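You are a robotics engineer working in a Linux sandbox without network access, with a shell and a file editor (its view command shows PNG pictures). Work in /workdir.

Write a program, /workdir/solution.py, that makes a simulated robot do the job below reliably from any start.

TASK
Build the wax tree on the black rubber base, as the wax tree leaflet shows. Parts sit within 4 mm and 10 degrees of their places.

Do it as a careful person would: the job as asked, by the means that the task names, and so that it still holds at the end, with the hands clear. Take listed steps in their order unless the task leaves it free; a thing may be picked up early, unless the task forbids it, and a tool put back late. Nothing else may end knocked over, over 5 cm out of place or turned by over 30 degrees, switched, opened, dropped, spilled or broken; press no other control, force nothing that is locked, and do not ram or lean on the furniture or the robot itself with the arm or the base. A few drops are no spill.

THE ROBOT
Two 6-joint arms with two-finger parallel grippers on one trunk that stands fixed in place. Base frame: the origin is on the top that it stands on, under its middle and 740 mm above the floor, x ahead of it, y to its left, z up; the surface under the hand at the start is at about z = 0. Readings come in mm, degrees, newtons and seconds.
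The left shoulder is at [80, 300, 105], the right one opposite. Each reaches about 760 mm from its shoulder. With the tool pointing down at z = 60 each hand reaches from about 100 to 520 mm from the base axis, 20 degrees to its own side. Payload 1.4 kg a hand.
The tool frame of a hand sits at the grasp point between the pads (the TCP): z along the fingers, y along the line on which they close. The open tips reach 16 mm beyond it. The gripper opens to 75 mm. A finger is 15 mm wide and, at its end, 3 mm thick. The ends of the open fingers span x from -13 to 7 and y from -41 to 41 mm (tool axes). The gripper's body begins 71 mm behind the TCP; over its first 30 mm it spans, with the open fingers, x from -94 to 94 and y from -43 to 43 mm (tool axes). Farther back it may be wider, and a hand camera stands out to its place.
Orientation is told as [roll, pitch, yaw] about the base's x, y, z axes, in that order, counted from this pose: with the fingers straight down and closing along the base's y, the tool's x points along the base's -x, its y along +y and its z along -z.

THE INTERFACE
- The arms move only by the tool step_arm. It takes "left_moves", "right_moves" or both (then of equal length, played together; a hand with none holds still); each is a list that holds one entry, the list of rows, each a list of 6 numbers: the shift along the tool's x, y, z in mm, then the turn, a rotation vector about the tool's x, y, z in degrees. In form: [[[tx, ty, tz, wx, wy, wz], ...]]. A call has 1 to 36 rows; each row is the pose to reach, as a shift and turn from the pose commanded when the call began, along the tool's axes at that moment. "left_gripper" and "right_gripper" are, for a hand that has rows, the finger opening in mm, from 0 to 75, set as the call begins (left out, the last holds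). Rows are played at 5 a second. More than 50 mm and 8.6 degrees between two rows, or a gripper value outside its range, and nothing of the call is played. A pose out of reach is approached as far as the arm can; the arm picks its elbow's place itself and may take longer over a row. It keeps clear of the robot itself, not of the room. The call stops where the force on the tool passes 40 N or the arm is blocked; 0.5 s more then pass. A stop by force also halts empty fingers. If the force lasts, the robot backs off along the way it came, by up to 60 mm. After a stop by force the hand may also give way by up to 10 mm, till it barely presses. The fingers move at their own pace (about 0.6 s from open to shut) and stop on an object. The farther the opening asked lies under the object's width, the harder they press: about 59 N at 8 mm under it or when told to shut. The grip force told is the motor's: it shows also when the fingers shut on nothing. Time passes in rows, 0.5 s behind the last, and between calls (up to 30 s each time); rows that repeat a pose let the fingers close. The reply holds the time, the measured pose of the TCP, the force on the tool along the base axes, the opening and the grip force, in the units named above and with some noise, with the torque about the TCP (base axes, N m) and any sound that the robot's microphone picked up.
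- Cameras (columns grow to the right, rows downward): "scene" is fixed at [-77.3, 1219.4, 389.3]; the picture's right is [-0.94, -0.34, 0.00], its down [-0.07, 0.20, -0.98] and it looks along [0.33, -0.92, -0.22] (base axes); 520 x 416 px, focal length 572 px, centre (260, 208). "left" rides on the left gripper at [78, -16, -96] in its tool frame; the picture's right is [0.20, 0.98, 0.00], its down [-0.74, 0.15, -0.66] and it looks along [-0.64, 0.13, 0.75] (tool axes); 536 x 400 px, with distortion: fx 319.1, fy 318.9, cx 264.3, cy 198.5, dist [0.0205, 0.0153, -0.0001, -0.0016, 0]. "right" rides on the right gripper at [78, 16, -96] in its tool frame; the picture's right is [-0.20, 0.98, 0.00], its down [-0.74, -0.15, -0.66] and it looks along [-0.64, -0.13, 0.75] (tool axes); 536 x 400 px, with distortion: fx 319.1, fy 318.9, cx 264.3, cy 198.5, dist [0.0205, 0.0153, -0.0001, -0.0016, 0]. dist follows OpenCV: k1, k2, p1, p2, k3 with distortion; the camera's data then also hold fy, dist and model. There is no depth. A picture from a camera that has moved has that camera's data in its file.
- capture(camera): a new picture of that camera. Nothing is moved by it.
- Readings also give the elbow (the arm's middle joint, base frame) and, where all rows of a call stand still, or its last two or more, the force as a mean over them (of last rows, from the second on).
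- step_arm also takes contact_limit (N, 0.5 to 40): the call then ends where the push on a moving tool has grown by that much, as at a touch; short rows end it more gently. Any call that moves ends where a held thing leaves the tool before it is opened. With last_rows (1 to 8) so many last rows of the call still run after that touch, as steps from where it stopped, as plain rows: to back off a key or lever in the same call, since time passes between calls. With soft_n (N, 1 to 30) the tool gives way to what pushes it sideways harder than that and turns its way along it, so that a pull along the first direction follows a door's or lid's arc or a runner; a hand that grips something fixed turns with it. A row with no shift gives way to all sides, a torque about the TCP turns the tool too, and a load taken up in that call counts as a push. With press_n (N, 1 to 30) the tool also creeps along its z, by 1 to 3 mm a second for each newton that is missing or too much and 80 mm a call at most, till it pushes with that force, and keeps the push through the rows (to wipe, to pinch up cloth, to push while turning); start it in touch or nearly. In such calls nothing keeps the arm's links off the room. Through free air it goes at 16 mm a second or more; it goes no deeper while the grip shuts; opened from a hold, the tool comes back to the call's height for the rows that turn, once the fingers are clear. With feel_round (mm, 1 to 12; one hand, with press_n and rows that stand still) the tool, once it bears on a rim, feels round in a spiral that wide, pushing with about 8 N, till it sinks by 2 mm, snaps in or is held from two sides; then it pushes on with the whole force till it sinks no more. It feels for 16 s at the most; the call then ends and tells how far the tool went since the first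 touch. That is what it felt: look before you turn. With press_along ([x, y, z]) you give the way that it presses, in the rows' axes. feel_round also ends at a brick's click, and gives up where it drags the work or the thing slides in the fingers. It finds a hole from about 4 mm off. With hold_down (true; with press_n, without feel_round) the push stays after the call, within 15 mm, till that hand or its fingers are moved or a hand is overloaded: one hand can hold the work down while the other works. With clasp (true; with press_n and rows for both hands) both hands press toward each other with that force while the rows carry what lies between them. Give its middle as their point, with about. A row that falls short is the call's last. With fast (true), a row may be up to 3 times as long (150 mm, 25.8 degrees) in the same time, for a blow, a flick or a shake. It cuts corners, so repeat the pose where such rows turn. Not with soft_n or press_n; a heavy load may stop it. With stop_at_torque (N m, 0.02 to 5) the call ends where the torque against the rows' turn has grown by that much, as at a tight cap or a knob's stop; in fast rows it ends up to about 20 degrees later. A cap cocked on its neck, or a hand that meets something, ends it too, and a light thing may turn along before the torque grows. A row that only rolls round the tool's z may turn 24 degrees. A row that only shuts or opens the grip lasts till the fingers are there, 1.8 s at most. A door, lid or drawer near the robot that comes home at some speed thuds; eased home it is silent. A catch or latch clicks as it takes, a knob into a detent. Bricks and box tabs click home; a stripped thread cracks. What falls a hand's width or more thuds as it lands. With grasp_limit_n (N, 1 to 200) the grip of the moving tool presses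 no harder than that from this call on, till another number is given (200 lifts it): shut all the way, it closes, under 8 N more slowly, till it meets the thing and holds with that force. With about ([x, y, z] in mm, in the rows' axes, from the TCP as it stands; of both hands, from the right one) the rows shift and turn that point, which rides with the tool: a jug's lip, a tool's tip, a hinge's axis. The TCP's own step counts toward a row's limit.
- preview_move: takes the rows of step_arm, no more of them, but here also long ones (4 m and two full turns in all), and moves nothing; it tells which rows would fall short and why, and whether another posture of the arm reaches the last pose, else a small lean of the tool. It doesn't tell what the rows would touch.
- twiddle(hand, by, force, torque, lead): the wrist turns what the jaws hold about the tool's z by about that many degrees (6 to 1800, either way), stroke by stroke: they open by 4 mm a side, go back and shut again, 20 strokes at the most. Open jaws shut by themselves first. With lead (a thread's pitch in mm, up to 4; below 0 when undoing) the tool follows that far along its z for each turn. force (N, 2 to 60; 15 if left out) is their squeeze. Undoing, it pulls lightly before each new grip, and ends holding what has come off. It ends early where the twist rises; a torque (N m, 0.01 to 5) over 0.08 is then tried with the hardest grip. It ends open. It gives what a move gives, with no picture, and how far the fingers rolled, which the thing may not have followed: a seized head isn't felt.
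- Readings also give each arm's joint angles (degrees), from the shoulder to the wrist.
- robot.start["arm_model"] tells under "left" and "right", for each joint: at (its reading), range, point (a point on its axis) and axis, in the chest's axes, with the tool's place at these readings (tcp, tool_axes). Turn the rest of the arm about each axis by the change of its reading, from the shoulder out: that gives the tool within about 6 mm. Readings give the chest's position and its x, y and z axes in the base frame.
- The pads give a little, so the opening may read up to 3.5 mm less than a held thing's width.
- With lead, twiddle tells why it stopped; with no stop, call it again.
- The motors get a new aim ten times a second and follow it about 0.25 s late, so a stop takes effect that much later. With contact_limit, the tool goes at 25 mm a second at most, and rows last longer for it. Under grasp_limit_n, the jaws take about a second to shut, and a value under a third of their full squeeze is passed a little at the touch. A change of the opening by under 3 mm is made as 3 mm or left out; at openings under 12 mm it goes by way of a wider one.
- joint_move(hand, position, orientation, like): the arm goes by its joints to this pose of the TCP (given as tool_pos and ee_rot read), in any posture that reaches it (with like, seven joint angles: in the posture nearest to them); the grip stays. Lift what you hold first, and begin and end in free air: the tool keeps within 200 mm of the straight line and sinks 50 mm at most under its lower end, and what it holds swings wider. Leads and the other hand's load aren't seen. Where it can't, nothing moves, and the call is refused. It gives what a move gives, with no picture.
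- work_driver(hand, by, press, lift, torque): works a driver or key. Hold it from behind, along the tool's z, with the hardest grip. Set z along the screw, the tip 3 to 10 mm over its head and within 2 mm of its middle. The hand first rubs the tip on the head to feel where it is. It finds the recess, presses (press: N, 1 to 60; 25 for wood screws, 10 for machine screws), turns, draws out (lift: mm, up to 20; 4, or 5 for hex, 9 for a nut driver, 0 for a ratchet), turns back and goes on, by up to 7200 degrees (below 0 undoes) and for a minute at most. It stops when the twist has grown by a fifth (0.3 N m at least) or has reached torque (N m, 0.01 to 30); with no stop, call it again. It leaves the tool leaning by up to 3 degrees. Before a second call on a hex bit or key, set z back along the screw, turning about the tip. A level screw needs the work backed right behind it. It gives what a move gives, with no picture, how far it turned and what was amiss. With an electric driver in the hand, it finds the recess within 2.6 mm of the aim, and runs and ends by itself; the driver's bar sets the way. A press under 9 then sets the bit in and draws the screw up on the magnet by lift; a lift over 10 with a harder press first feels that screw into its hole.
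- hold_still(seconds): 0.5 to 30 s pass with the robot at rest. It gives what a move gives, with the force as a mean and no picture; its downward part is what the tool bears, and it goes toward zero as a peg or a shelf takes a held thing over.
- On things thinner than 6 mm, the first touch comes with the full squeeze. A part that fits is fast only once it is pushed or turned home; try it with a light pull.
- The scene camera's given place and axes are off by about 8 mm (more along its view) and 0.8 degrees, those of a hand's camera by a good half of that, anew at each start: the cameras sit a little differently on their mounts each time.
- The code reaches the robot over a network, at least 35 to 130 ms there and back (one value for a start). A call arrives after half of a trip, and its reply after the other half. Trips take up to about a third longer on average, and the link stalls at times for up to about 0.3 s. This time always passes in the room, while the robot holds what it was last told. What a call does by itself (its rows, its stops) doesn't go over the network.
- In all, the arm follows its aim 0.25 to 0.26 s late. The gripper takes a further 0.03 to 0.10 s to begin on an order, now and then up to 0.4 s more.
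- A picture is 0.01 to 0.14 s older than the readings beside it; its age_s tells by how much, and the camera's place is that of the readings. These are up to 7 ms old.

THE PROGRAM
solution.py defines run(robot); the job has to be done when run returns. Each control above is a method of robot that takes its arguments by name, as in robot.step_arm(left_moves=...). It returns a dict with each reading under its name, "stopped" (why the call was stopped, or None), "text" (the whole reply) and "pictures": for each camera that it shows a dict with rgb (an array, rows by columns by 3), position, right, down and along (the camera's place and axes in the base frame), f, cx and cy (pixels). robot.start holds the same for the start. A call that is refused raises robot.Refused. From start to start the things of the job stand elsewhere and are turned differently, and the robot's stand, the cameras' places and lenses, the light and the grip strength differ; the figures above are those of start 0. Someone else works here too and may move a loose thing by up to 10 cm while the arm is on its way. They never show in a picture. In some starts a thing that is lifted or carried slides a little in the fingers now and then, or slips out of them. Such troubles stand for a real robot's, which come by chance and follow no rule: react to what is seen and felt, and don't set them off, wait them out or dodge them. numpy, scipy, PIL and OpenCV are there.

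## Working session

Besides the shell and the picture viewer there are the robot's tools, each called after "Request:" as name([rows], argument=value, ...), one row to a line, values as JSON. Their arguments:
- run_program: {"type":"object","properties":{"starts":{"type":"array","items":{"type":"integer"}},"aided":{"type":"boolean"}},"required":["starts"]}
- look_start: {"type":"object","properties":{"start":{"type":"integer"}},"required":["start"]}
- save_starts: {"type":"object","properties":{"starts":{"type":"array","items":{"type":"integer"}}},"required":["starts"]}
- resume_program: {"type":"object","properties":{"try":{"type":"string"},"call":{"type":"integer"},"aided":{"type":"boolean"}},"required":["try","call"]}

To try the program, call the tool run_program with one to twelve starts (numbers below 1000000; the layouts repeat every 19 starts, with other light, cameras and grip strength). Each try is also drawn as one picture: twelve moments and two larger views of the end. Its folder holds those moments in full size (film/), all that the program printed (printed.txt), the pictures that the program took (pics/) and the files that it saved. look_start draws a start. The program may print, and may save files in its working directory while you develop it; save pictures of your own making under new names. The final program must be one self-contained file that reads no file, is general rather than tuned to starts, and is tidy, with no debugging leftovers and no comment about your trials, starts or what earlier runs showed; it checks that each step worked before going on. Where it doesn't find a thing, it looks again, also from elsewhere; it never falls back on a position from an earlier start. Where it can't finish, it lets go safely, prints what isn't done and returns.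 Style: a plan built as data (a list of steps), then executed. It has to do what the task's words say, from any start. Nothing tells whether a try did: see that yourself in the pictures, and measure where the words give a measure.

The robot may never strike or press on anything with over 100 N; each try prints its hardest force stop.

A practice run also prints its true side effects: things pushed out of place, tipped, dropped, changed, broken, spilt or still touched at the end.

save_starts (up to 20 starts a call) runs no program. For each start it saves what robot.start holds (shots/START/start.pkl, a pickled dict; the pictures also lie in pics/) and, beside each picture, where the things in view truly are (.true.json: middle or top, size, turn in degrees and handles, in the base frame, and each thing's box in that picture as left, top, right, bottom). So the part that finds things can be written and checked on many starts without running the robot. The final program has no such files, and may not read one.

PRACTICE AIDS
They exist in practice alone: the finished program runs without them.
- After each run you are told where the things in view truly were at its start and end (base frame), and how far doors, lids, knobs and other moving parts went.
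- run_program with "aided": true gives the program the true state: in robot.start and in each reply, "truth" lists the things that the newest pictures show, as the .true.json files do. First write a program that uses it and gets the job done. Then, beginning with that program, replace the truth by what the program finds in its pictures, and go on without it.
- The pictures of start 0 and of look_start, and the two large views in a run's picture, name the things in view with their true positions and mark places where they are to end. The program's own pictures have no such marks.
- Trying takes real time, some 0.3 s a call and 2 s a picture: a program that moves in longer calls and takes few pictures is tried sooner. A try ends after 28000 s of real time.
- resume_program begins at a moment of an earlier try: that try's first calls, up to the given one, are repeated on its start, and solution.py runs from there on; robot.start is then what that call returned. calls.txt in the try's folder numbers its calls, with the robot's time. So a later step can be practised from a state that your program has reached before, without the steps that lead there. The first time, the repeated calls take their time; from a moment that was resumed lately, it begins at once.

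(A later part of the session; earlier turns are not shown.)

View /workdir/v/a.png

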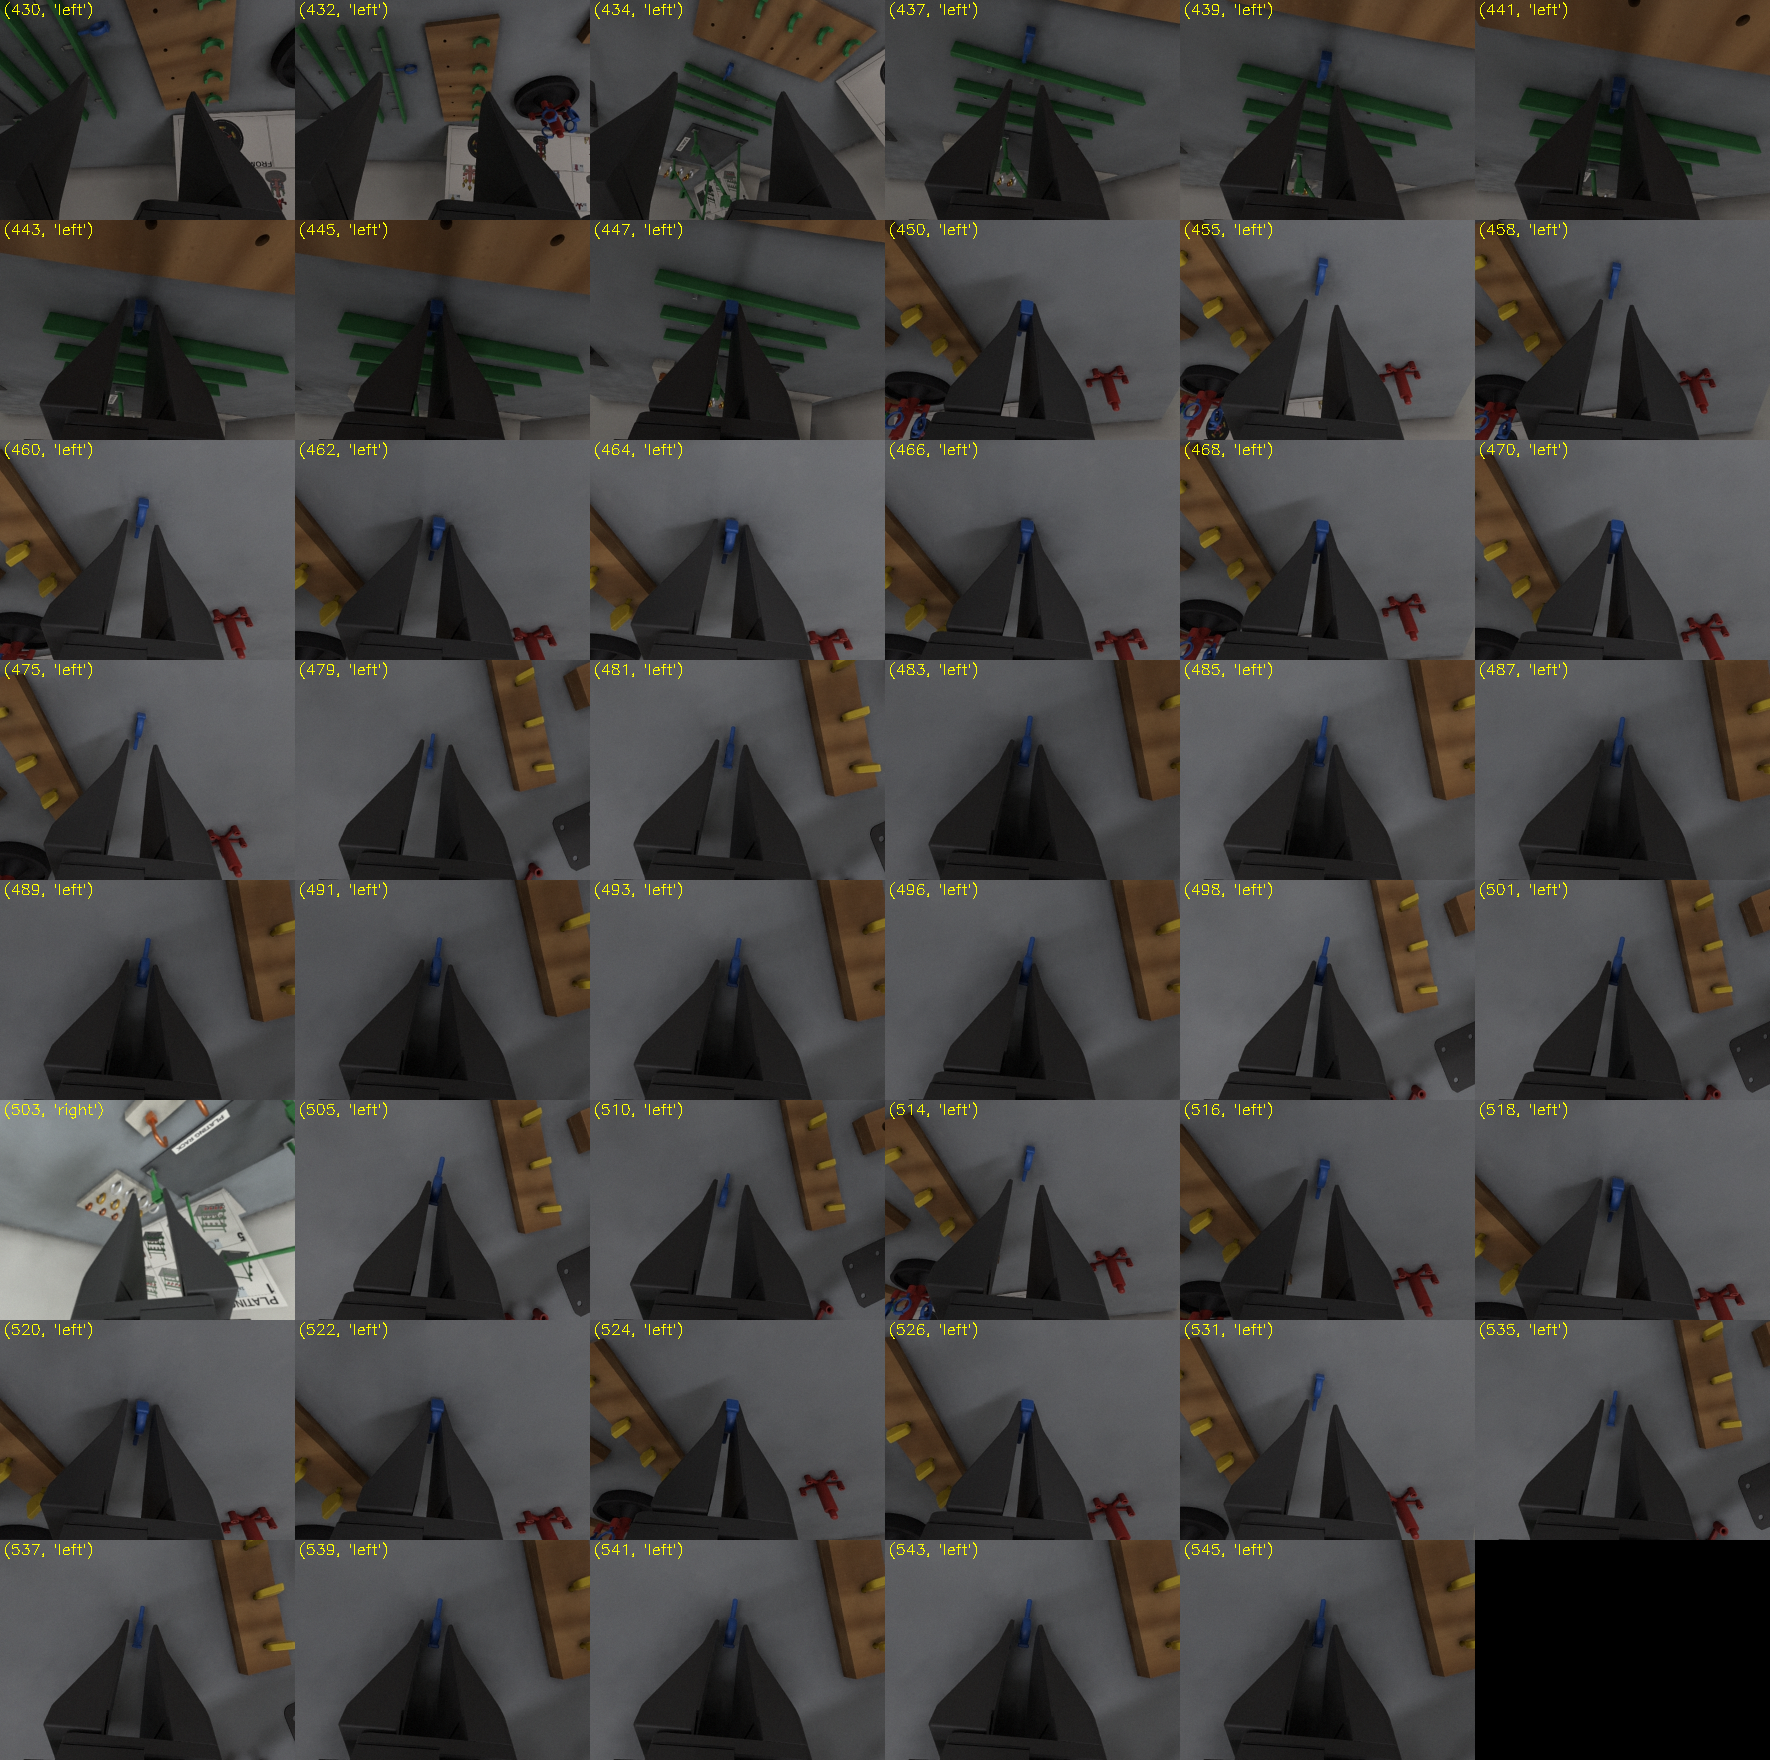

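```bash
cd /workdir; cat src/g_world.py; cat src/b_shapes.py
```

```text
# ---------------------------------------------------------------- seeing

class Ground:
    """A map of where the table has been seen to be bare. Elsewhere there may be boards, blocks and bars."""

    CELL, CLUTTER = 4, 18
    XS, YS = np.arange(0, 680, CELL), np.arange(-520, 760, CELL)
    POINTS = grid(XS, YS, [0])

    def __init__(self):
        self.bare, self.margins = np.zeros(len(self.POINTS)), np.full(len(self.POINTS), -np.inf)
        self.end = FEET['left'][1] + 70  # how far to the left it is known to bear things; the wall beyond looks just like it

    def note(self, picture, camera, hidden):
        seen = carry(inv(camera), self.POINTS)
        pixels, far = picture.pixels(seen), norm(seen, axis=1)
        shown = picture.shows(pixels, 1) & (seen[:, 2] > 1) & (far < min(2.5 * camera[2, 3], 450))
        column, row = pixels[shown].round().astype(int).T
        grey = picture.grey[row, column]
        # A low view misses the bare spots behind things.
        trust = 0.5 * (1 - hidden[row, column]) * np.where(grey, 1, (camera[2, 3] / far[shown]) ** 3)
        self.bare[shown] += trust * (grey - self.bare[shown])
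        bare = np.uint8(self.bare > 0.3).reshape(len(self.XS), -1)
        outside, inside = (cv2.distanceTransform(mask, cv2.DIST_L2, 5).ravel() for mask in (bare, 1 - bare))
        self.margins = self.CELL * (outside - inside)

    def margin(self, points):
        """How far the table is bare round each point."""
        cells = ((points - self.POINTS[0]) / self.CELL).round().astype(int)
        return self.margins[np.ravel_multi_index((cells[..., 0], cells[..., 1]), (len(self.XS), len(self.YS)), 'clip')]

    def height(self, points, berths):
        """How high each point has to be to give the clutter a berth."""
        return np.interp(self.margin(points) - berths, (-8, 12), (1, 0)) * (self.CLUTTER + berths / 3)


class World:
    """The arms and the things that their cameras have found."""

    BOARD_TOP = 14
    LONE = 0.03  # where more of its outline has merged, a crescent may be just the end of a green bar
    SHOVE = [4, 4, 0.05, 0.1, 0.1, 6]  # how a thing may move on the table,
    WOBBLE = [0.3, 0.3, 0.6, 3, 3, 4]  # in its seat,
    SLIDE = [3, 0.5, 3, 3, 9, 3]  # and in the fingers, along the tool's axes

    def __init__(self, robot):
        self.robot, self.belief, self.ground, self.things = robot, Belief(), Ground(), []
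        left, right = self.arms = [Arm(robot, side, self.belief) for side in FEET]
        left.mate, right.mate = right, left
        self.losses = []  # where things have gone missing
        self.bearings = []  # directions in which the right camera has seen things that the left one found

    def oriented(self, arm):
        """Whether an arm knows its place well enough not to take a pattern for its neighbour."""
        return arm is self.arms[0] or len(self.bearings) > 2

    def loose(self, name):
        """The things of a name that lie on their own and were seen there from two places."""
        return [thing for thing in self.things if thing.name == name and not thing.parent and thing.proven]

    def borne(self, thing):
        return [other for other in self.things if thing in other.stack()[1:]]

    def load(self, arm):
        return [thing for thing in self.things if arm.held in thing.stack()]

    @staticmethod
    def slide(thing, sigmas):
        """The covariance for a held thing that shifts and turns between the pads, along the tool's axes."""
        effect = adjoint(inv(thing.pose) @ shift(PINCH))
        return effect @ variance(sigmas) @ effect.T

    def jolt(self, thing):
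        """The covariance for how a thing may have moved on its own, if it is not where it was."""
        if isinstance(thing.parent, Tool):
            return self.slide(thing, self.SLIDE)
        if thing.parent:
            return variance(self.WOBBLE)
        steady = not thing.kind.foot and not slanted(thing.pose)
        return level_variance(thing.pose, self.SHOVE) + (not steady) * variance(self.WOBBLE)

    def forget(self, thing):
        for each in [each for each in self.things if thing in each.stack()]:
            self.losses += [each.middle()] * each.proven
            self.things.remove(each)
            self.belief.remove(each)

    def solids(self, arm):
        """The solids of the hands, and of each thing that may be in view, in the frame of an arm's camera."""
        back = inv(arm.camera.place())

        def in_view(solid):
            middle = carry(solid.pose, solid.shape.middle)
            return (np.abs(middle[:2]) < middle[2] * arm.lens.centre / arm.lens.focal + 1.3 * solid.shape.radius).all()

        hands = [solid._replace(pose=back @ solid.pose) for each in self.arms for solid in each.solids()]
        things = {thing: Solid(thing.kind.colour, thing.kind.shape, back @ thing.place()) for thing in self.things}
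        return list(filter(in_view, hands)), {thing: solid for thing, solid in things.items() if in_view(solid)}

    def capture(self, arm):
        return Picture(self.robot.capture(camera=arm.side)['pictures'][arm.side])

    def learn(self, rates, fit, floor):
        """The measurement that a fit amounts to, where it is no better than a floor; and how surprising it is."""
        strength, axes = np.linalg.eigh(fit.information)
        axes, strength = axes[:, strength > 1e-3].T, strength[strength > 1e-3]
        sensitivity, surprise = axes @ rates, axes @ fit.pull / strength
        noise = np.diag(1 / strength) + axes @ floor @ axes.T
        oddness = surprise @ np.linalg.solve(sensitivity @ self.belief.spread @ sensitivity.T + noise, surprise)
        return (sensitivity, surprise, noise), oddness

    def find_fingers(self, picture, arm):
        """Finds how a camera sits on its hand from the outline of the fingers."""
        pieces = [shape.points[piece] + side * arm.opening / 2 * Y for side, shape in FINGERS.items() for piece in shape.pieces]
        pose, rates = arm.tool.seen_from(arm.camera)
        roots = Solid('black', Shape([grid((-90, 5), (-80, 80), (-42, -100))]), pose)
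        fit = picture.fit(Solid('black', Shape(pieces), pose), rates @ self.belief.spread @ rates.T, [roots], True)
        if fit and fit.share > 0.72:
            self.belief.measure(*self.learn(rates, fit, variance([0.3] * 3 + [0.25] * 3))[0])
            arm.finger_fits += 1

    def look(self, arm, explore=False, steady=()):
        """Takes a picture and brings the belief up to date; the steady things have just been seen by the other camera.
        Tells for the things that it could judge whether they are there."""
        picture = self.capture(arm)
        if arm.finger_fits < 3 and arm.opening > 70:
            self.find_fingers(picture, arm)
        eye, oriented = arm.camera.place()[:3, 3], self.oriented(arm)
        ranges = {thing: norm(thing.middle() - eye) for thing in self.solids(arm)[1] if oriented or not thing.kind.foot}
        near = sorted((thing for thing in ranges if ranges[thing] < 450), key=ranges.get)[:None if explore else 16]
        near.sort(key=lambda thing: (not thing.proven, len(thing.misses), ranges[thing] / thing.kind.shape.radius ** 0.5))
        verdicts = {}
        for thing in near:
            movable = list(itertools.takewhile(lambda each: each not in steady and not verdicts.get(each), thing.stack()))
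            verdict = self.track(picture, arm, thing, movable, any(verdicts.values()))
            if verdict is not None:
                verdicts[thing] = verdict
                self.judge(thing, verdict, eye)
            if verdict and not oriented:
                thing.note(self.bearings, eye)
        for older, thing in itertools.combinations(list(self.things), 2):
            double = thing.kind.colour == older.kind.colour and not thing.proven and not older.misses
            if double and norm(thing.middle() - older.middle()) < 0.7 * older.kind.shape.radius:
                self.forget(thing)
        if oriented:
            self.ground.note(picture, arm.camera.place(), self.known(picture, arm))
        if oriented and explore:
            self.discover(picture, arm)
            self.follow_base(picture, arm)
        return verdicts

    def known(self, picture, arm, but=None):
        """The pixels that the hands and the known things cover, but for the things of one name."""
        hands, things = self.solids(arm)
        return grown(picture.paint(hands + [solid for thing, solid in things.items() if not thing.misses and thing.name != but]), 2)

    def judge(self, thing, seen, eye):
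        """Notes whether a thing was seen. One that is missed from several sides is gone, unless what bears it has moved."""
        if seen:
            thing.misses.clear()
            thing.note(thing.sights, eye)
        elif not any(below.misses for below in thing.stack()[1:]):
            thing.note(thing.misses, eye)
            if (len(thing.misses) > thing.proven + bool(thing.parent)
                    and not self.borne(thing) and not isinstance(thing.parent, Tool)):
                self.forget(thing)

    def follow_base(self, picture, arm):
        """If the base has turned up elsewhere, moves the tree there."""
        bases = self.loose('base')
        if len(bases) < 2 or not bases[0].misses:
            return
        old, new = bases[0], bases[-1]
        new.pose = shift(new.pose[:3, 3] - old.pose[:3, 3]) @ old.pose
        for thing in sorted(self.borne(old), key=lambda thing: len(thing.stack())):
            thing.sights, thing.misses = [], []
            thing.loosen(self.jolt(thing) if thing.kind.foot else variance([0, 0, 0, 0, 0, 4]))
            if thing.parent is old:
                thing.parent = new
            elif not thing.kind.foot:
                self.turn_tier(picture, arm, thing)
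        self.forget(old)

    def turn_tier(self, picture, arm, wheel):
        """Turns a wheel with its patterns till their colours agree with a picture."""
        tier = [wheel] + [thing for thing in self.things if thing.parent is wheel and thing.kind.foot]

        def agreement(yaw):
            pose = inv(arm.camera.place()) @ wheel.place() @ turn(yaw * Z) @ inv(wheel.place())
            solids = [Solid(thing.kind.colour, thing.kind.shape, pose @ thing.place()) for thing in tier]
            return sum(cv2.mean(picture.likeness[solid.colour], picture.paint([solid]))[0] for solid in solids) - abs(yaw) / 3000

        wheel.pose = wheel.pose @ turn(max(range(-180, 180, 4), key=agreement) * Z)

    def hiding(self, arm, thing):
        """The solids that may hide some of a thing."""
        hands, things = self.solids(arm)
        solids = hands + [solid for other, solid in things.items() if other is not thing]
        place = thing.place()
        if thing.kind.foot and place[2, 3] < self.BOARD_TOP and not fallen(place):
            solids.append(Solid('wood', BOARD, inv(arm.camera.place()) @ shift(place[:3, 3] * [1, 1, 0])))
        return solids

    def track(self, picture, arm, thing, movable, anchored):
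        """Fits a thing that may have moved with some of its stack. Gives whether it is there, or None if the picture
        cannot tell. Unless the picture is anchored by other things, the arm may be off as well."""
        kind = thing.kind
        pose, rates = thing.seen_from(arm.camera)
        solid, others = Solid(kind.colour, kind.shape, pose), self.hiding(arm, thing)
        watched = thing is arm.mate.held  # the camera that rides with it misjudges its distance alike each time
        doubt = watched * shift_variance(0.006 * arm.mate.camera.seen_from(thing)[0][:3, 3])
        spread, sight = rates @ self.belief.spread @ rates.T + doubt, inv(pose)[:3, 3]
        scale = picture.focal[0] / norm(sight)
        fit = picture.fit(solid, spread, others, search=scale * (np.diag(spread) @ [1, 1, 1, 0.3, 0.3, 0]) ** 0.5 > 3)
        if fit is None or fit.count < max(0.45 * scale * kind.shape.radius, 14) and not watched:
            return None
        plain = fit.count > 1.2 * scale * kind.shape.radius and scale > 0.9
        jolts = {each: self.jolt(each) for each in movable} or ({thing: 30 * doubt} if watched and plain else {})
        if fit.share < 0.8:
            wide = 3 * spread + sum(rates[:, each.rows] @ jolt @ rates[:, each.rows].T for each, jolt in jolts.items())
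            second = picture.fit(solid, wide, others, search=True)
            if second and second.share > max(0.5 + fit.share / 2, 0.78) and second.count > (0.5 if watched else 0.7) * fit.count:
                fit = second
            elif fit.share < 0.62 and plain and movable and self.respin(picture, thing, solid, wide, others):
                return self.track(picture, arm, thing, [], anchored)
        if fit.share < (0.62 if thing.proven else 0.75):
            low = fallen(thing.place()) and thing.middle()[2] < self.BOARD_TOP  # a board may hide it
            return False if plain and fit.share + fit.merged + low * fit.wooden < 0.5 else None
        if fit.merged > self.LONE and not thing.parent and (thing.misses or not thing.checked):
            return None
        floor = variance([0.05, 0.05, 0.05, 0.25, 0.25, 0.4 if kind.period else 1000]) + shift_variance(0.002 * sight)
        thing.loosen(doubt)
        for boldness in 0.3, 1, 4:
            measurement, oddness = self.learn(rates, fit, floor)
            if oddness < 25:
                break
            if anchored and not jolts:
                return None
            for each, jolt in jolts.items():
                each.loosen(boldness * jolt)
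            if not anchored:
                arm.tool.doubt()
            if not thing.proven:
                thing.sights.clear()
        self.belief.measure(*measurement)
        return True

    def respin(self, picture, thing, solid, spread, others):
        """Tries whether a part on the tree has spun in its seat, and if so turns it."""
        stride = thing.kind.period // 6 * isinstance(thing.parent, Thing)
        spin = variance([0, 0, 0, 3, 3, stride / 2])
        fits = [picture.fit(solid._replace(pose=solid.pose @ turn(k * stride * Z)), spread + spin, others, search=True)
                for k in range(-2, 4) if stride]
        best = max((fit for fit in fits if fit and fit.share > 0.85 and fit.count > 20),
                   key=lambda fit: fit.count * fit.share ** 4, default=None)
        if best:
            thing.pose = thing.pose @ turn(six_of(inv(solid.pose) @ best.pose)[3:])
            thing.loosen(spin + self.jolt(thing))
        return bool(best)

    def discover(self, picture, arm):
        """Tries to explain each patch of colour that no known thing accounts for. Wax may lie in front of the base."""
        for_black, for_wax = 1 - self.known(picture, arm), 1 - self.known(picture, arm, but='base')
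        for colour, mask in picture.masks.items():
            free = for_black if colour == 'black' else for_wax
            mask = cv2.morphologyEx(mask, cv2.MORPH_CLOSE, np.ones((9, 9))) if colour == 'black' else mask
            patches = cv2.morphologyEx(mask.astype(np.uint8) * free, cv2.MORPH_OPEN,
                                       np.ones((9, 9) if colour == 'black' else (1, 1)))
            boxes = cv2.connectedComponentsWithStats(patches)[2][1:]
            for box in sorted(boxes[boxes[:, 4] > 70].tolist(), key=lambda box: -box[4])[:8]:
                for score, name, pose in self.guesses(picture, arm, colour, (mask - 0.5) * free, box)[:2]:
                    if score > 0.5 and self.admit(picture, arm, name, pose, slanted(pose)):
                        break

    def resting_poses(self, kind):
        """The ways in which a kind stands or lies, and after a fall leans or stands on its head, each at many headings."""
        yield [shift(kind.foot * Z) @ turn(yaw * Z) for yaw in range(0, kind.period % 360 or 1, 12)]
        leaning = [ON_HEAD, *itertools.product((60, 90, 120) if kind.foot else (20, 60, 90, 120), range(0, kind.period or 1, 45))]
        for tilt, roll in {*kind.lying, *(leaning if self.losses and kind.lying else ())}:
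            pose = tipped(tilt, roll)
            pose[2, 3] = -carry(pose, kind.shape.points)[:, 2].min()
            yield [turn(yaw * Z) @ pose for yaw in range(0, 360, 15)]

    def guesses(self, picture, arm, colour, evidence, box):
        """For each way of resting, the pose that best explains a patch, as (score, name, pose). The likeliest comes first;
        as long as nothing has been lost, things are likely to stand."""
        camera, found = arm.camera.place(), []

        def put(pose, shape, pixel):
            middle, ray = carry(pose, shape.middle), camera[:3, :3] @ picture.ray(pixel)
            reach = np.clip((middle[2] - camera[2, 3]) / min(ray[2], -0.01), 60, 480)
            return shift((camera[:3, 3] + reach * ray - middle) * [1, 1, 0]) @ pose

        def slid(pose, shape):
            solid = Solid(colour, shape, inv(camera) @ pose)
            score, move = picture.match(solid, evidence, box)
            return score, put(pose, shape, picture.pixels(carry(solid.pose, shape.middle)) + move)

        centre = np.array(box[:2]) + np.array(box[2:4]) / 2
        if -430 * unit(camera[:3, :3] @ picture.ray(centre))[2] < camera[2, 3] - 30:
            return found
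        for name, kind in KINDS.items():
            for poses in self.resting_poses(kind) if kind.colour == colour else ():
                score, pose = max((slid(put(pose, kind.shape, centre), kind.shape) for pose in poses), key=lambda pair: pair[0])
                if score > 0.3:
                    score, pose = slid(pose, kind.shape)
                    found.append((score - 0.05 * slanted(pose), name, pose))
        return sorted(found, key=lambda guess: 0.2 * slanted(guess[2]) * (not self.losses) - guess[0])

    def admit(self, picture, arm, name, pose, rough):
        """Adds a thing if its outline fits near a guessed pose. After a rough guess, it starts over from that fit."""
        kind, camera = KINDS[name], arm.camera.place()
        resting = [9, 14, 14] if slanted(pose) else [0.15, 0.3, 0.3]
        thing = Thing(self.belief, name, pose, level_variance(pose, [4, 4, *resting, 10]))
        self.things.append(thing)
        seen, rates = thing.seen_from(arm.camera)
        sight, others = inv(seen)[:3, 3], self.hiding(arm, thing)
        sight = sight / (pose[2, :3] @ sight)
        height = pose[2, :3] @ (rates @ self.belief.spread @ rates.T)[:3, :3] @ pose[2, :3]
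        spread = level_variance(pose, [2, 2, 0.1, resting[1] + 1, resting[2] + 1, 10]) + height * shift_variance(sight)
        fit = picture.fit(Solid(kind.colour, kind.shape, seen), spread, others, search=True)
        size = picture.focal[0] * kind.shape.radius / norm(pose[:3, 3] - camera[:3, 3])
        sure = fit and fit.share > 0.9 and not slanted(pose)  # an upright pattern shows little outline from above
        fewest = max(0.6 * size, 14) if sure else 1.1 * size
        if fit is None or rough or fit.share < 0.75 or fit.count < fewest or fit.merged > self.LONE:
            self.forget(thing)
            return bool(fit and rough) and self.admit(picture, arm, name, camera @ fit.pose, False)
        thing.loosen(level_variance(pose, [60, 60, 0, 0, 0, 20]))
        angle = 5 if slanted(pose) else 1
        floor = variance([0.3, 0.3, 0.3, angle, angle, 1 + angle if kind.period else 1000]) + shift_variance(2 * sight)
        self.belief.measure(*self.learn(rates, fit, floor)[0])
        thing.note(thing.sights, camera[:3, 3])
        return True
# ---------------------------------------------------------------- solids

class Shape:
    """A solid made of convex pieces, each given by its corners."""

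    def __init__(self, pieces):
        self.points = np.vstack(pieces)
        bounds = np.cumsum([0] + [len(piece) for piece in pieces])
        self.pieces = [slice(a, b) for a, b in zip(bounds, bounds[1:])]
        planes, ends, sides = [], [], []
        for piece in self.pieces:
            hull = ConvexHull(self.points[piece])
            normals = hull.equations[:, :3]
            face, other = np.repeat(np.arange(len(normals)), 3), hull.neighbors.ravel()
            crease = (face < other) & ((normals[face] * normals[other]).sum(1) < 1 - 1e-7)
            ends.append(hull.simplices[:, [[1, 2], [0, 2], [0, 1]]].reshape(-1, 2)[crease] + piece.start)
            sides.append(np.stack([normals[face[crease]], normals[other[crease]]], 1))
            planes.append(np.unique(hull.equations.round(5), axis=0))
        self.ends, self.sides = np.vstack(ends), np.vstack(sides)
        self.planes = np.vstack(planes).astype(np.float32)
        self.first_planes = np.cumsum([0] + [len(p) for p in planes[:-1]])
        self.middle = (self.points.min(0) + self.points.max(0)) / 2
        self.radius = norm(self.points - self.middle, axis=1).max()

    def hit(self, eye, rays):
        """How far each ray goes from the eye till it meets the solid."""
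        reach = np.full(len(rays), np.inf)
        to = self.middle - eye
        near = to @ to - (rays @ to) ** 2 < self.radius ** 2
        if near.any():
            rate = self.planes[:, :3] @ rays[near].T.astype(np.float32)
            rate[rate == 0] = 1e-9
            t = -(self.planes @ np.r_[eye, 1]).astype(np.float32)[:, None] / rate
            enter = np.maximum.reduceat(np.where(rate < 0, t, 0), self.first_planes)
            leave = np.minimum.reduceat(np.where(rate > 0, t, np.inf), self.first_planes)
            reach[near] = np.where(enter < leave, enter, np.inf).min(0)
        return reach

    def outline(self, eye, step, grazing):
        """Points on the pieces' outlines, `step` radians apart as the eye sees them, and their outward normals.
        A flat top is left out if it is seen at less than the grazing angle."""
        a, b = self.points[self.ends[:, 0]], self.points[self.ends[:, 1]]
        facing = (self.sides * unit(eye - a)[:, None]).sum(2)
        on = (facing.prod(1) < 0) & ~((self.sides[..., 2] > 0.9999) & (facing > 0) & (facing < grazing)).any(1)
        a, b = a[on], b[on]
        across = np.cross(unit(a - eye), unit(b - eye))
        outward = unit(across) * np.sign((across * self.sides[on].sum(1)).sum(1))[:, None]
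        length = norm(across, axis=1)
        total = np.cumsum(length)
        at = np.arange(step / 2, length.sum() - 1e-9, step)
        i = np.searchsorted(total, at)
        share = ((total[i] - at) / length[i])[:, None]
        return a[i] * share + b[i] * (1 - share), outward[i]

    def wire(self, step):
        """Points along all edges, no farther apart than a step."""
        points = [np.linspace(a, b, 2 + int(norm(a - b) / step)) for a, b in self.points[self.ends]]
        return np.unique(np.vstack(points).round(3), axis=0)

    def distance(self, points):
        """A lower bound of each point's distance from the solid."""
        beyond = self.planes[:, :3] @ points.T.astype(np.float32) + self.planes[:, 3:]
        return np.min([piece.max(0) for piece in np.split(beyond, self.first_planes[1:])], axis=0)


def lathe(profile, sides=20):
    angles = np.arange(sides) * 2 * np.pi / sides
    widen = 1 + (np.pi / sides) ** 2 / 6
    return np.array([[widen * r * np.cos(a), widen * r * np.sin(a), z] for r, z in profile for a in angles])


def slab(polygon, half):
    return np.array([[x, y, z] for x, z in polygon for y in (-half, half)])


def bevelled(outer, inner, half, bevel):
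    return np.vstack([slab(outer, half - bevel), slab(inner, half)])


def arc(radius, height, angles):
    return np.c_[radius * np.sin(np.radians(angles)), height - radius * np.cos(np.radians(angles))]


def band(outer, inner, half, bevel):
    inset = unit(outer - inner) * bevel
    pairs = [slice(i, i + 2) for i in range(len(outer) - 1)]
    return [bevelled(np.r_[outer[p], inner[p]], np.r_[(outer - inset)[p], (inner + inset)[p]], half, bevel) for p in pairs]


# ---------------------------------------------------------------- the kit
# A part's frame has its origin at the part's lower end and its z upward along the tree; flat parts lie in its x-z plane.

Kind = namedtuple('Kind', 'colour shape balls period foot lying grips depth')
Grip = namedtuple('Grip', 'height width headings cost')
Kind.__doc__ = """balls: spheres that wrap it; period: the turn after which it looks the same (0: round); foot: its height
where it is kept; lying: its tilts and rolls when it has fallen over; depth: how far it slides into or onto its seat."""

SPOKES = [turn(72 * k * Z) for k in range(5)]
CUP_CIRCLE = 31
ALL_ROUND = ()
ON_FACE, ON_EDGE, ON_HEAD = (90, 0), (81, 90), (180, 0)
SHEET = shift(44.5 * Z) @ turn(-60 * Y)  # the leaflet is told by the black disc in its lower right corner
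SHEET_CORNERS = carry(SHEET, np.array([(-51, -85, 0), (251, -85, 0), (251, 335, 0), (-51, 335, 0)]))
LEAFLET = Shape([np.r_[SHEET_CORNERS, grid([168], (-85, 335), [0])]])


def peg(top):
    return lathe([(5, top - 12), (5, top - 1.5), (3.7, top)])


def stem(top):
    return lathe([(1.5, 0), (2.05, 0.7), (2.05, top)], 12)


def wheel_pieces():
    cup = lathe([(5, 0), (5, 12.4)], 16) + CUP_CIRCLE * Y
    spoke = carry(turn(-90 * X), lathe([(2.75, 7), (2.75, 28)], 12)) + 3 * Z
    return [lathe([(9.5, 0), (9.5, 46)], 28), peg(57)] + [carry(T, piece) for T in SPOKES for piece in (cup, spoke)]


def ring_pieces():
    angles = np.linspace(0, 360, 21)
    head = bevelled(grid((-5.56, 5.56), (34.94, 37.56)), grid((-5.15, 5.15), (35.35, 37.15)), 4.18, 0.41)
    return [stem(15.8), head] + band(arc(11.05, 25.84, angles), arc(8.73, 25.84, angles), 3.02, 0.69)


def crescent_pieces():
    span = np.linspace(-1, 1, 13)
    return [stem(15.7)] + band(arc(11.51, 26.2, 110.9 * span), arc(7.49, 27.56, 102.5 * span), 2.91, 0.31)


def drop_pieces():
    side = [(6.79, 18.4), (8.6, 24.52), (7.15, 27.83)]
    polygon = np.array([(0, 14.17), (0, 37.74)] + side + [(-x, z) for x, z in side])
    return [stem(16.2), bevelled(polygon, polygon - 0.5 * unit(polygon - [0, 24]), 2.93, 0.5)]


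def star_pieces():
    rays = [slab(np.r_[arc(16.6, 30.1, [a]), arc(7.5, 30.1, [a - 36, a + 36, a + 180])], 2.9) for a in range(180, 540, 72)]
    return [lathe([(9.5, 0), (9.5, 15.2)], 28), lathe([(4, 14), (4, 30)], 12)] + rays


def mirrored(balls):
    return np.array([(side * x, 0, z, radius) for x, z, radius in balls for side in ((-1, 1) if x else (0,))], float)


def pattern(colour, pieces, balls, face_height, widest_height, width):
    grips = [Grip(face_height, 6, (0, 180), 0), Grip(widest_height, width, (90, 270), 25)]
    return Kind(colour, Shape(pieces), mirrored(balls + [(0, 3, 3), (0, 10, 4)]), 180, 5, [ON_FACE, ON_EDGE], grips, 9)


KINDS = {
    'base': Kind('black', Shape([lathe([(55.2, 0), (55.2, 18)], 64), lathe([(14, 17), (9, 26)])]),
                 np.array([(0, 0, 15, 12)] + [(x, y, 7, 13) for x, y in arc(45, 0, range(0, 360, 24))]), 0, 0, [], [], 0),
    'leaflet': Kind('black', Shape([carry(SHEET, lathe([(34.5, 0), (34.5, 0.1)], 48))]),
                    np.c_[np.vstack(np.linspace(SHEET_CORNERS[:3], SHEET_CORNERS[1:], 9)), [8] * 27], 360, 0, [], [], 0),
    'button': Kind('red', Shape([lathe([(3.8, 0), (4.95, 1.4), (4.95, 19)]), lathe([(9.5, 18), (9.5, 30)], 28), peg(41)]),
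                   mirrored([(0, 6, 6.5), (0, 24, 11), (0, 36, 6)]), 0, 0, [(90, 0)],
                   [Grip(25, 19, ALL_ROUND, 0), Grip(32, 19, ALL_ROUND, 8)], 18),
    'wheel': Kind('red', Shape(wheel_pieces()),
                  np.array([(0, 0, z, 10.5) for z in (9, 19, 29, 40)] + [(0, 0, 52, 6)]
                           + [(*carry(T, CUP_CIRCLE * Y + 6 * Z), 7.5) for T in SPOKES]), 72, 0, [(120, 0)],
                  [Grip(34, 19, ALL_ROUND, 0), Grip(44, 19, ALL_ROUND, 5)], 11),
    'star': Kind('pink', Shape(star_pieces()), mirrored([(0, 8, 11), (6, 22, 7), (9, 33, 7), (0, 41, 6)]), 180, 0,
                 [(90, 0), (97, 35), (97, -35)],
                 [Grip(29, 7, (0, 180), 0), Grip(9, 19, (-22, 22, 158, 202), 8), Grip(33, 30, (90, 270), 20)], 11),
    'ring': pattern('blue', ring_pieces(), [(5.5, 21, 6), (5.5, 32, 6)], 28, 25.8, 22),
    'crescent': pattern('green', crescent_pieces(), [(8, 26, 5), (4, 19, 5)], 21.5, 26, 23),
    'drop': pattern('yellow', drop_pieces(), [(4, 23, 5.5), (0, 32, 5.5)], 25, 24.5, 17),
}
BOARD = Shape([grid((-15, 15), (-15, 15), (0, 15.5))])  # the bit of its board round a pattern's stem
```

```bash
cd /workdir; cat dev/fresh.py; cp dev/fresh.py dev/fresh_drop_last.py; cp dev/fresh_plain.py dev/fresh.py; cp dev/devsol.py solution.py; cat dev/ds.sh dev/pk.sh dev/part.sh; cat src/h_pilot.py
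```

```text
import random
exec(open('/workdir/dev/drops.py').read(),globals())
seed=int(abs(sum(R.start['pictures']['scene']['position'])*100))
picks=random.Random(seed).sample(range(0,20),5)
print('DROPS',picks)
with_drops(R,picks,seed)
wax.run(R)
#!/bin/sh
for d in /workdir/runs/$(printf %03d $1)_start*; do echo "== ${d##*start}: drops $(grep -c '!! DROP' $d/printed.txt) $(grep -E 'Not done|stands as|Traceback' $d/printed.txt | tr '\n' ' ')"; grep TREE $d/printed.txt | tail -1; grep 'Trying' $d/printed.txt | grep -v 'on purpose' | cut -c1-110 | sort | uniq -c; done
#!/bin/sh
# pk.sh run start [from [to]]: picks and troubles
grep -E '^[0-9]+ t|Trying|SWEEP|PICK|DROP |choose|moved|Not done' /workdir/runs/$(printf %03d $1)_start$2/printed.txt | sed -E 's/(width [0-9]+)\.[0-9]*/\1/' | cut -c1-125 | awk -v a=${3:-0} -v b=${4:-99999} '/^[0-9]+ t/{n=$1;next} /^PICK/{n=$2} n<a||n>b{next} /^choose/{c=$3" "$4;next} {print (/^PICK/?"":n" ")$0" "c; c=""}'
#!/bin/sh
# part.sh run start from to [width]
/workdir/dev/lg.sh $1 $2 | awk -v a=$3 -v b=$4 '/^[0-9]+ t/{n=$1} /^CHECKPOINT/{n=$2} n>=a&&n<=b' | cut -c1-${5:-170}
# ---------------------------------------------------------------- getting about

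def posture(reach, height, yaw, tilt):
    return inverse(shift(reach * X) @ grasp_pose(height, yaw, tilt))


def view_postures():
    ahead = np.array([posture(*choice) for choice in grid(range(130, 560, 60), range(70, 330, 50), (-50, -25, 0, 25, 50),
                                                           range(-20, 71, 15))])
    ahead = ahead[leeway(ahead) > 4]
    swings = np.random.default_rng(0).uniform(0, 20, len(ahead))
    return np.vstack([ahead + np.outer(swings + first, SWING) for first in range(-120, 120, 20)])


TUCKED, ALOFT, VIEWS = posture(150, 180, 0, 14), posture(300, 340, 0, 55), view_postures()
PARKED = np.vstack([TUCKED + np.outer([0, 30, 60, 90], SWING), posture(300, 200, 0, 20) + 80 * SWING])  # for the left arm
MAST = np.array([(-0.25 * z, 0, z, 65) for z in range(20, 500, 60)])
COLUMNS = np.array([(x, y, z, 66) for x, y, _ in FEET.values() for z in (20, 60, 100)])
LINK_BALLS = np.array([(*np.maximum(1 - np.abs(np.arange(4) - at), 0), radius) for at, radius in  # as blends of the joints' places
                       [(0.6, 50), (0.8, 50), (1, 70), (1.2, 65), (1.4, 55), (1.6, 50), (1.8, 47), (2, 47), (2.5, 45), (3, 45)]])
HAND_BALLS = np.array([(85, 0, -100, 40), (35, 0, -110, 40), (-45, 0, -130, 55), (-85, 0, -166, 50)]
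                      + [(x, side * y, z, r) for side in (-1, 1)
                         for x, y, z, r in [(-5, 38, -2, 32), (-20, 35, -45, 54), (-60, 30, -75, 55)]])
HAND_WIRE, FINGER_WIRES = HAND.wire(30), {side: shape.wire(14) for side, shape in FINGERS.items()}
TABLE = grid(range(0, 620, 40), range(-480, 740, 40), [20])


def hand_wire(opening):
    return np.vstack([HAND_WIRE] + [wire + side * opening / 2 * Y for side, wire in FINGER_WIRES.items()])


class Pilot(World):
    """Moves the arms clear of all things, and points their cameras."""

    LEAFLET_FOOT = 460  # till the leaflet is found, it is taken to stand right behind the parts and all across the table
    OTHER_JOB = (300, 450)  # tall things may stand this far ahead, and this far to the right of the base
    MOST_VIEWS = 45

    def __init__(self, robot):
        super().__init__(robot)
        self.dice = np.random.default_rng(0)

    @staticmethod
    def arm_balls(arm, joints=None):
        joints = arm.joints if joints is None else joints
        links = LINK_BALLS[:, :4] @ carry(arm.foot.place(), forward(joints)[1])
        return np.r_[np.c_[links, LINK_BALLS[:, 4]], np.c_[carry(arm.poses(joints), HAND_BALLS[:, :3]), HAND_BALLS[:, 3]]]

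    def obstacles(self, skipped=()):
        return np.vstack([MAST, COLUMNS] + [thing.balls() for thing in self.things if thing not in skipped])

    def load_balls(self, arm):
        balls = np.vstack([np.zeros((0, 4))] + [thing.balls() for thing in self.load(arm)])
        return np.c_[carry(inv(arm.tool.place()), balls[:, :3]), balls[:, 3]]

    def clearance(self, arm, joints, opening, balls, load=True):
        """For each posture, the distance of hand, load and forearm from the nearest of some balls; 60 at the most."""
        local = carry(inv(arm.poses(joints)), balls[:, :3])
        near = (np.abs(local - [-8, 0, -75]) - balls[:, 3:] < [172, 130, 185]).all(-1)
        points, gaps = local[near], np.full(near.shape, np.inf)
        folded = np.c_[points[:, 0], np.abs(points[:, 1]) - opening / 2, points[:, 2]]
        from_fingers = np.maximum(FINGERS[1].distance(folded), norm(np.maximum(folded * [1, -1, 1] - [6.4, 0, 15], 0), axis=1))
        gaps[near] = np.min([from_fingers, HAND.distance(points)]
                            + [norm(points - ball[:3], axis=1) - ball[3] for ball in self.load_balls(arm) if load], axis=0)
        knots = carry(arm.foot.place(), forward(joints)[1])
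        for ball in LINK_BALLS:
            gaps = np.minimum(gaps, cdist(ball[:4] @ knots, balls[:, :3]) - ball[4])
        return np.minimum((gaps - balls[:, 3]).min(1), 60)

    def corners(self, arm, joints, opening, load=True):
        balls = [ball[:3] + ball[3] * np.r_[np.eye(3), -np.eye(3)] for ball in self.load_balls(arm) if load]
        return carry(arm.poses(joints), np.vstack([hand_wire(opening)] + balls))

    def room(self, corners):
        """How far hands are from the leaflet, from where the next job may be, and from the robot's back."""
        x, y, z = np.moveaxis(corners, -1, 0)
        leaflet = (corners - self.LEAFLET_FOOT * X) @ SHEET[:3, 2]
        for found in self.loose('leaflet')[-1:]:
            leaflet = LEAFLET.distance(carry(inv(found.pose), corners.reshape(-1, 3))).reshape(x.shape)
        base = max([thing.pose[1, 3] for thing in self.loose('base')], default=FEET['left'][1])
        other_job = np.maximum(self.OTHER_JOB[0] - x, y - base + self.OTHER_JOB[1])
        return np.minimum(np.minimum(leaflet, other_job), x + 120).min(-1)

    def route(self, arm, goal, opening, balls):
        """The postures through which the way to a goal is short and clear, and many postures along that way."""
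        ends = np.array([arm.joints, goal])
        stops = [*ends, *arm.trail[-6:], *(TUCKED + np.outer(self.dice.uniform(0, 30) + np.arange(-105, 90, 30), SWING))]
        for joints in *ends, ends.mean(0):
            stops += [joints + share * (toward - joints) * (1 - SWING) for toward in (ALOFT, TUCKED) for share in (0.2, 0.5, 1)]
            stops += [raised(joints, 40), raised(joints, 100), joints + 20 * SWING, joints - 20 * SWING, joints - 15 * SHOULDER]
        stops = np.array(stops)
        counts = 2 + (norm((stops[:, None] - stops) * [1, 1, 1, 0.7, 0.5, 0.3], axis=-1) / 2).astype(int)

        def margins(way):
            corners = self.corners(arm, way, opening)
            return np.c_[self.clearance(arm, way, opening, balls), corners[..., 2].min(1) - Ground.CLUTTER - 6,
                         self.room(corners), 4 * leeway(way)]

        def risk(way):
            left = margins(way)
            return np.inf if (left < least).any() else (np.maximum(28 - left[:, :3], 0) ** 2).sum() / 15

        costs, ways, least = counts + 5.0, {}, np.minimum(margins(ends).min(0), 12) - 4
        while True:
            before, legs, last = dijkstra(costs, indices=0, return_predecessors=True)[1], [], 1
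            if before[last] < 0:
                raise Trouble(f'the {arm.side} arm has no free way')
            while last:
                legs.insert(0, (before[last], last))
                last = before[last]
            if all(leg in ways for leg in legs):
                return [stops[last] for _, last in legs], np.vstack([ways[leg] for leg in legs])
            for leg in set(legs) - set(ways):
                ways[leg] = np.linspace(*stops[list(leg)], counts[leg])
                costs[leg] += risk(ways[leg])

    def drive(self, arm, goal, opening=None):
        """Takes an arm to a posture, round the things and the other arm."""
        balls = np.r_[self.obstacles(self.load(arm)), self.arm_balls(arm.mate)]
        for joints in self.route(arm, goal, max(arm.opening, opening or 0), balls)[0]:
            arm.trail.append(arm.joints)
            arm.glide(joints, opening)

    def travel(self, arm, goal, opening=None):
        """Takes an arm to a posture; the other arm folds up and swings aside first if it is in the way."""
        other, width = arm.mate, max(arm.opening, opening or 0)
        way = np.vstack([self.route(arm, goal, width, self.obstacles(self.load(arm)))[1], raised(goal, -50)])

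        def gap(joints):
            return min(self.clearance(arm, way, width, self.arm_balls(other, joints)).min(), 50)

        if gap(other.joints) < 50:
            self.drive(other, max(PARKED * np.where(SWING, np.sign(other.stand[1, 3]), 1), key=gap))
        self.drive(arm, goal, opening)

    @staticmethod
    def in_sight(arm, views, points, radius):
        """For each posture and point: whether a ball there is in plain view past the open fingers, and the way to it."""
        cameras, lens = arm.poses(views) @ arm.camera.pose, arm.lens
        back = inv(arm.camera.pose)
        hand = [Solid('black', shape, back @ shift(side * 37.5 * Y)) for side, shape in FINGERS.items()]
        free = cv2.distanceTransform(np.pad(1 - lens.paint(hand + [Solid('black', PALM, back)]), 1), cv2.DIST_L2, 3)
        seen = carry(inv(cameras).astype(np.float32), points.astype(np.float32))
        pixels = seen[..., :2] / np.maximum(seen[..., 2:], 1) * lens.focal + lens.centre + 1
        column, row = np.moveaxis(np.clip(pixels, 0, lens.size + 1).astype(int), -1, 0)
        return free[row, column] * seen[..., 2] > radius * lens.focal[0], points - cameras[:, None, :3, 3]

    def coverage(self, arm, views, things):
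        """How well, from 0 to 1, each posture shows each spot of the table, and each of some things from a new side."""
        plain, ways = self.in_sight(arm, views, np.vstack([TABLE] + [thing.middle() for thing in things]), 22)
        far = norm(ways, axis=-1)
        shares = plain * np.clip((420 - far) / 130, 0, 1) * np.clip(-2.5 * ways[..., 2] / far - 0.8, 0, 1)
        for i, thing in enumerate(things, len(TABLE)):
            for before in thing.misses + thing.sights * (not thing.checked) if self.oriented(arm) else self.bearings:
                shares[:, i] *= ways[:, i] @ before < (Thing.APART - 0.02) * far[:, i]
        return shares

    def best_view(self, arm, views, merits, balls):
        """The posture of the highest merit that is well clear of all things and has a way to it, and that merit."""
        for batch in np.array_split(np.argsort(-merits)[:1500], 15):
            corners = self.corners(arm, views[batch], 75)
            clear = (self.clearance(arm, views[batch], 75, balls) > 40) & (self.room(corners) > 25)
            for i in batch[clear & (corners[..., 2].min(1) > 85) & (merits[batch] > 0)][:1]:
                with suppress(Trouble):
                    self.route(arm, views[i], 75, balls)
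                    return merits[i], views[i]
        return 0, None

    def survey(self, found, views=MOST_VIEWS):
        """Looks over the table till `found()` holds and no thing is in doubt; first where things were lost or are known to be."""
        fresh = np.ones(len(TABLE))
        for _ in range(views):
            doubtful = [thing for thing in self.things if (thing.misses or not thing.checked) and len(thing.misses) < 3
                        and not isinstance(thing.parent, Tool) and not any(below.misses for below in thing.stack()[1:])]
            if found() and not any(thing.proven for thing in doubtful) and all(map(self.oriented, self.arms)):
                break
            landmarks = [thing for thing in self.things if thing.proven and not thing.kind.foot]
            anchors = self.losses or [thing.middle() for thing in self.things if thing.proven] or [self.arms[0].tool.place()[:3, 3]]
            away = norm((TABLE[:, None] - anchors)[..., :2], axis=-1).min(1)
            weights = np.r_[fresh * (0.02 + 1 / (1 + (away / 130) ** 4)) * (not found()),
                            [3 + 12 * thing.proven for thing in doubtful]]
            options = []
            for arm in self.arms if self.loose('base') else self.arms[:1]:
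                stride = norm((VIEWS - arm.joints) * [1, 1, 1, 0.5, 0.5, 0.3], axis=1)
                some = (stride > 12) & (self.dice.random(len(VIEWS)) < 0.33)
                if self.oriented(arm):
                    merits = self.coverage(arm, VIEWS[some], doubtful) @ weights * (0.3 if arm.held else 1)
                else:
                    merits = self.coverage(arm, VIEWS[some], landmarks)[:, len(TABLE):].sum(1) * 30
                balls = np.r_[self.obstacles(self.load(arm)), self.arm_balls(arm.mate, TUCKED)]
                options.append((*self.best_view(arm, VIEWS[some], merits / (1 + (stride[some] / 70) ** 2), balls), arm))
            merit, view, arm = max(options, key=lambda option: option[0])
            if not merit:
                break
            self.travel(arm, view, None if arm.held else 75)
            covered = self.coverage(arm, arm.joints[None], doubtful)[0] * self.oriented(arm)
            verdicts, eye = self.look(arm, explore=True), arm.camera.place()[:3, 3]
            fresh *= 1 - 0.8 * covered[:len(TABLE)]
            for thing in itertools.compress(doubtful, covered[len(TABLE):] > 0.5):
                if thing.parent:  # it may be hidden by the rest of the tree
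                    thing.note(thing.misses or thing.sights, eye)
                elif thing not in verdicts:
                    self.judge(thing, False, eye)
        for thing in [thing for thing in self.things if not thing.proven]:
            self.forget(thing)
        self.ground.end = max([self.ground.end] + [wheel.pose[1, 3] + CUP_CIRCLE for wheel in self.loose('wheel')])

    def watch(self, arm, point, goal):
        """Brings the other camera to where it sees a point from the side while an arm works there; gives its arm or none."""
        other = arm.mate
        views = np.vstack([other.joints, VIEWS])
        plain, ways = (a[:, 0] for a in self.in_sight(other, views, point[None], 42))
        far, sight = norm(ways, axis=1), unit(point - (arm.poses(goal) @ arm.camera.pose)[:3, 3])
        merits = plain * norm(np.cross(unit(ways), sight), axis=1) ** 2 / np.maximum(far, 220)
        solids = [solid._replace(pose=arm.poses(goal) @ inv(arm.tool.place()) @ solid.pose) for solid in arm.solids()]
        solids += [Solid('', thing.kind.shape, thing.place()) for thing in self.things if thing is not arm.held]
        for spot in point, point + 12 * Z:
            hidden = np.zeros(plain.sum(), bool)
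            for _, shape, pose in solids:
                hidden |= np.isfinite(shape.hit(carry(inv(pose), spot), -unit(ways[plain]) @ pose[:3, :3]))
            merits[plain] *= 1 - 0.5 * hidden
        merits /= 1 + norm(views - other.joints, axis=1) ** 0.5 / 25
        balls = np.r_[self.obstacles(), self.arm_balls(arm), self.arm_balls(arm, goal)]
        merit, view = self.best_view(other, views, merits, balls)
        if merit and norm(view - other.joints) > 0:
            self.drive(other, view, 75)
        return [other] if merit else []
```

Request:
run_program(starts=[156], aided=true)

```text
start 156: the program ran to its end; ended at 1286 s after 1004 calls; force stops 0; side effects: none; picture: runs/072_start156/film.png
truly, at the start (base frame, mm): rubber sprue base middle [373.0, 230.0, 13.0], turned 76.0 degrees; wax sprue button middle [322.0, 585.0, 21.0], turned 32.0 degrees; wax runner wheel middle [32.0, 469.0, 29.0], turned -107.0 degrees; wax ring pattern middle [293.0, 35.0, 24.0], turned -82.0 degrees; wax ring pattern middle [339.0, 42.0, 24.0], turned -82.0 degrees; wax ring pattern middle [384.0, 48.0, 24.0], turned -82.0 degrees; wax ring pattern middle [430.0, 54.0, 24.0], turned -82.0 degrees; wax runner wheel middle [312.0, 513.0, 29.0], turned -99.0 degrees; wax crescent pattern middle [241.0, 79.0, 20.0], turned -82.0 degrees; wax crescent pattern middle [286.0, 85.0, 20.0], turned -82.0 degrees; wax crescent pattern middle [332.0, 91.0, 20.0], turned -82.0 degrees; wax crescent pattern middle [377.0, 97.0, 20.0], turned -82.0 degrees; wax crescent pattern middle [423.0, 104.0, 20.0], turned -82.0 degrees; wax runner wheel middle [449.0, 561.0, 29.0], turned 12.0 degrees; wax drop pattern middle [165.0, 403.0, 24.0],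 turned -100.0 degrees; wax drop pattern middle [210.0, 395.0, 24.0], turned -100.0 degrees
truly, at the end (base frame, mm): rubber sprue base middle [373.0, 230.0, 13.0], turned 76.0 degrees; wax sprue button middle [373.0, 230.0, 28.0], turned -67.0 degrees; wax runner wheel middle [375.0, 228.0, 112.0], turned 51.0 degrees; wax ring pattern middle [398.0, 248.0, 60.0], turned -57.0 degrees; wax ring pattern middle [342.0, 230.0, 60.0], turned -96.0 degrees; wax ring pattern middle [365.0, 259.0, 60.0], turned 13.0 degrees; wax runner wheel middle [372.0, 233.0, 66.0], turned -162.0 degrees; wax crescent pattern middle [399.0, 247.0, 102.0], turned -57.0 degrees; wax crescent pattern middle [362.0, 201.0, 102.0], turned -21.0 degrees; wax crescent pattern middle [342.0, 231.0, 102.0], turned 89.0 degrees; wax crescent pattern middle [364.0, 260.0, 102.0], turned 18.0 degrees; wax runner wheel middle [372.0, 227.0, 158.0], turned -20.0 degrees; wax drop pattern middle [363.0, 260.0, 151.0], turned 11.0 degrees; wax drop pattern middle [362.0, 201.0, 151.0], turned 158.0 degrees; wax drop pattern middle [399.0, 247.0, 151.0], turned 123.0 degrees; wax drop pattern middle [344.0, 231.0, 151.0], turned 89.0 degrees
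```

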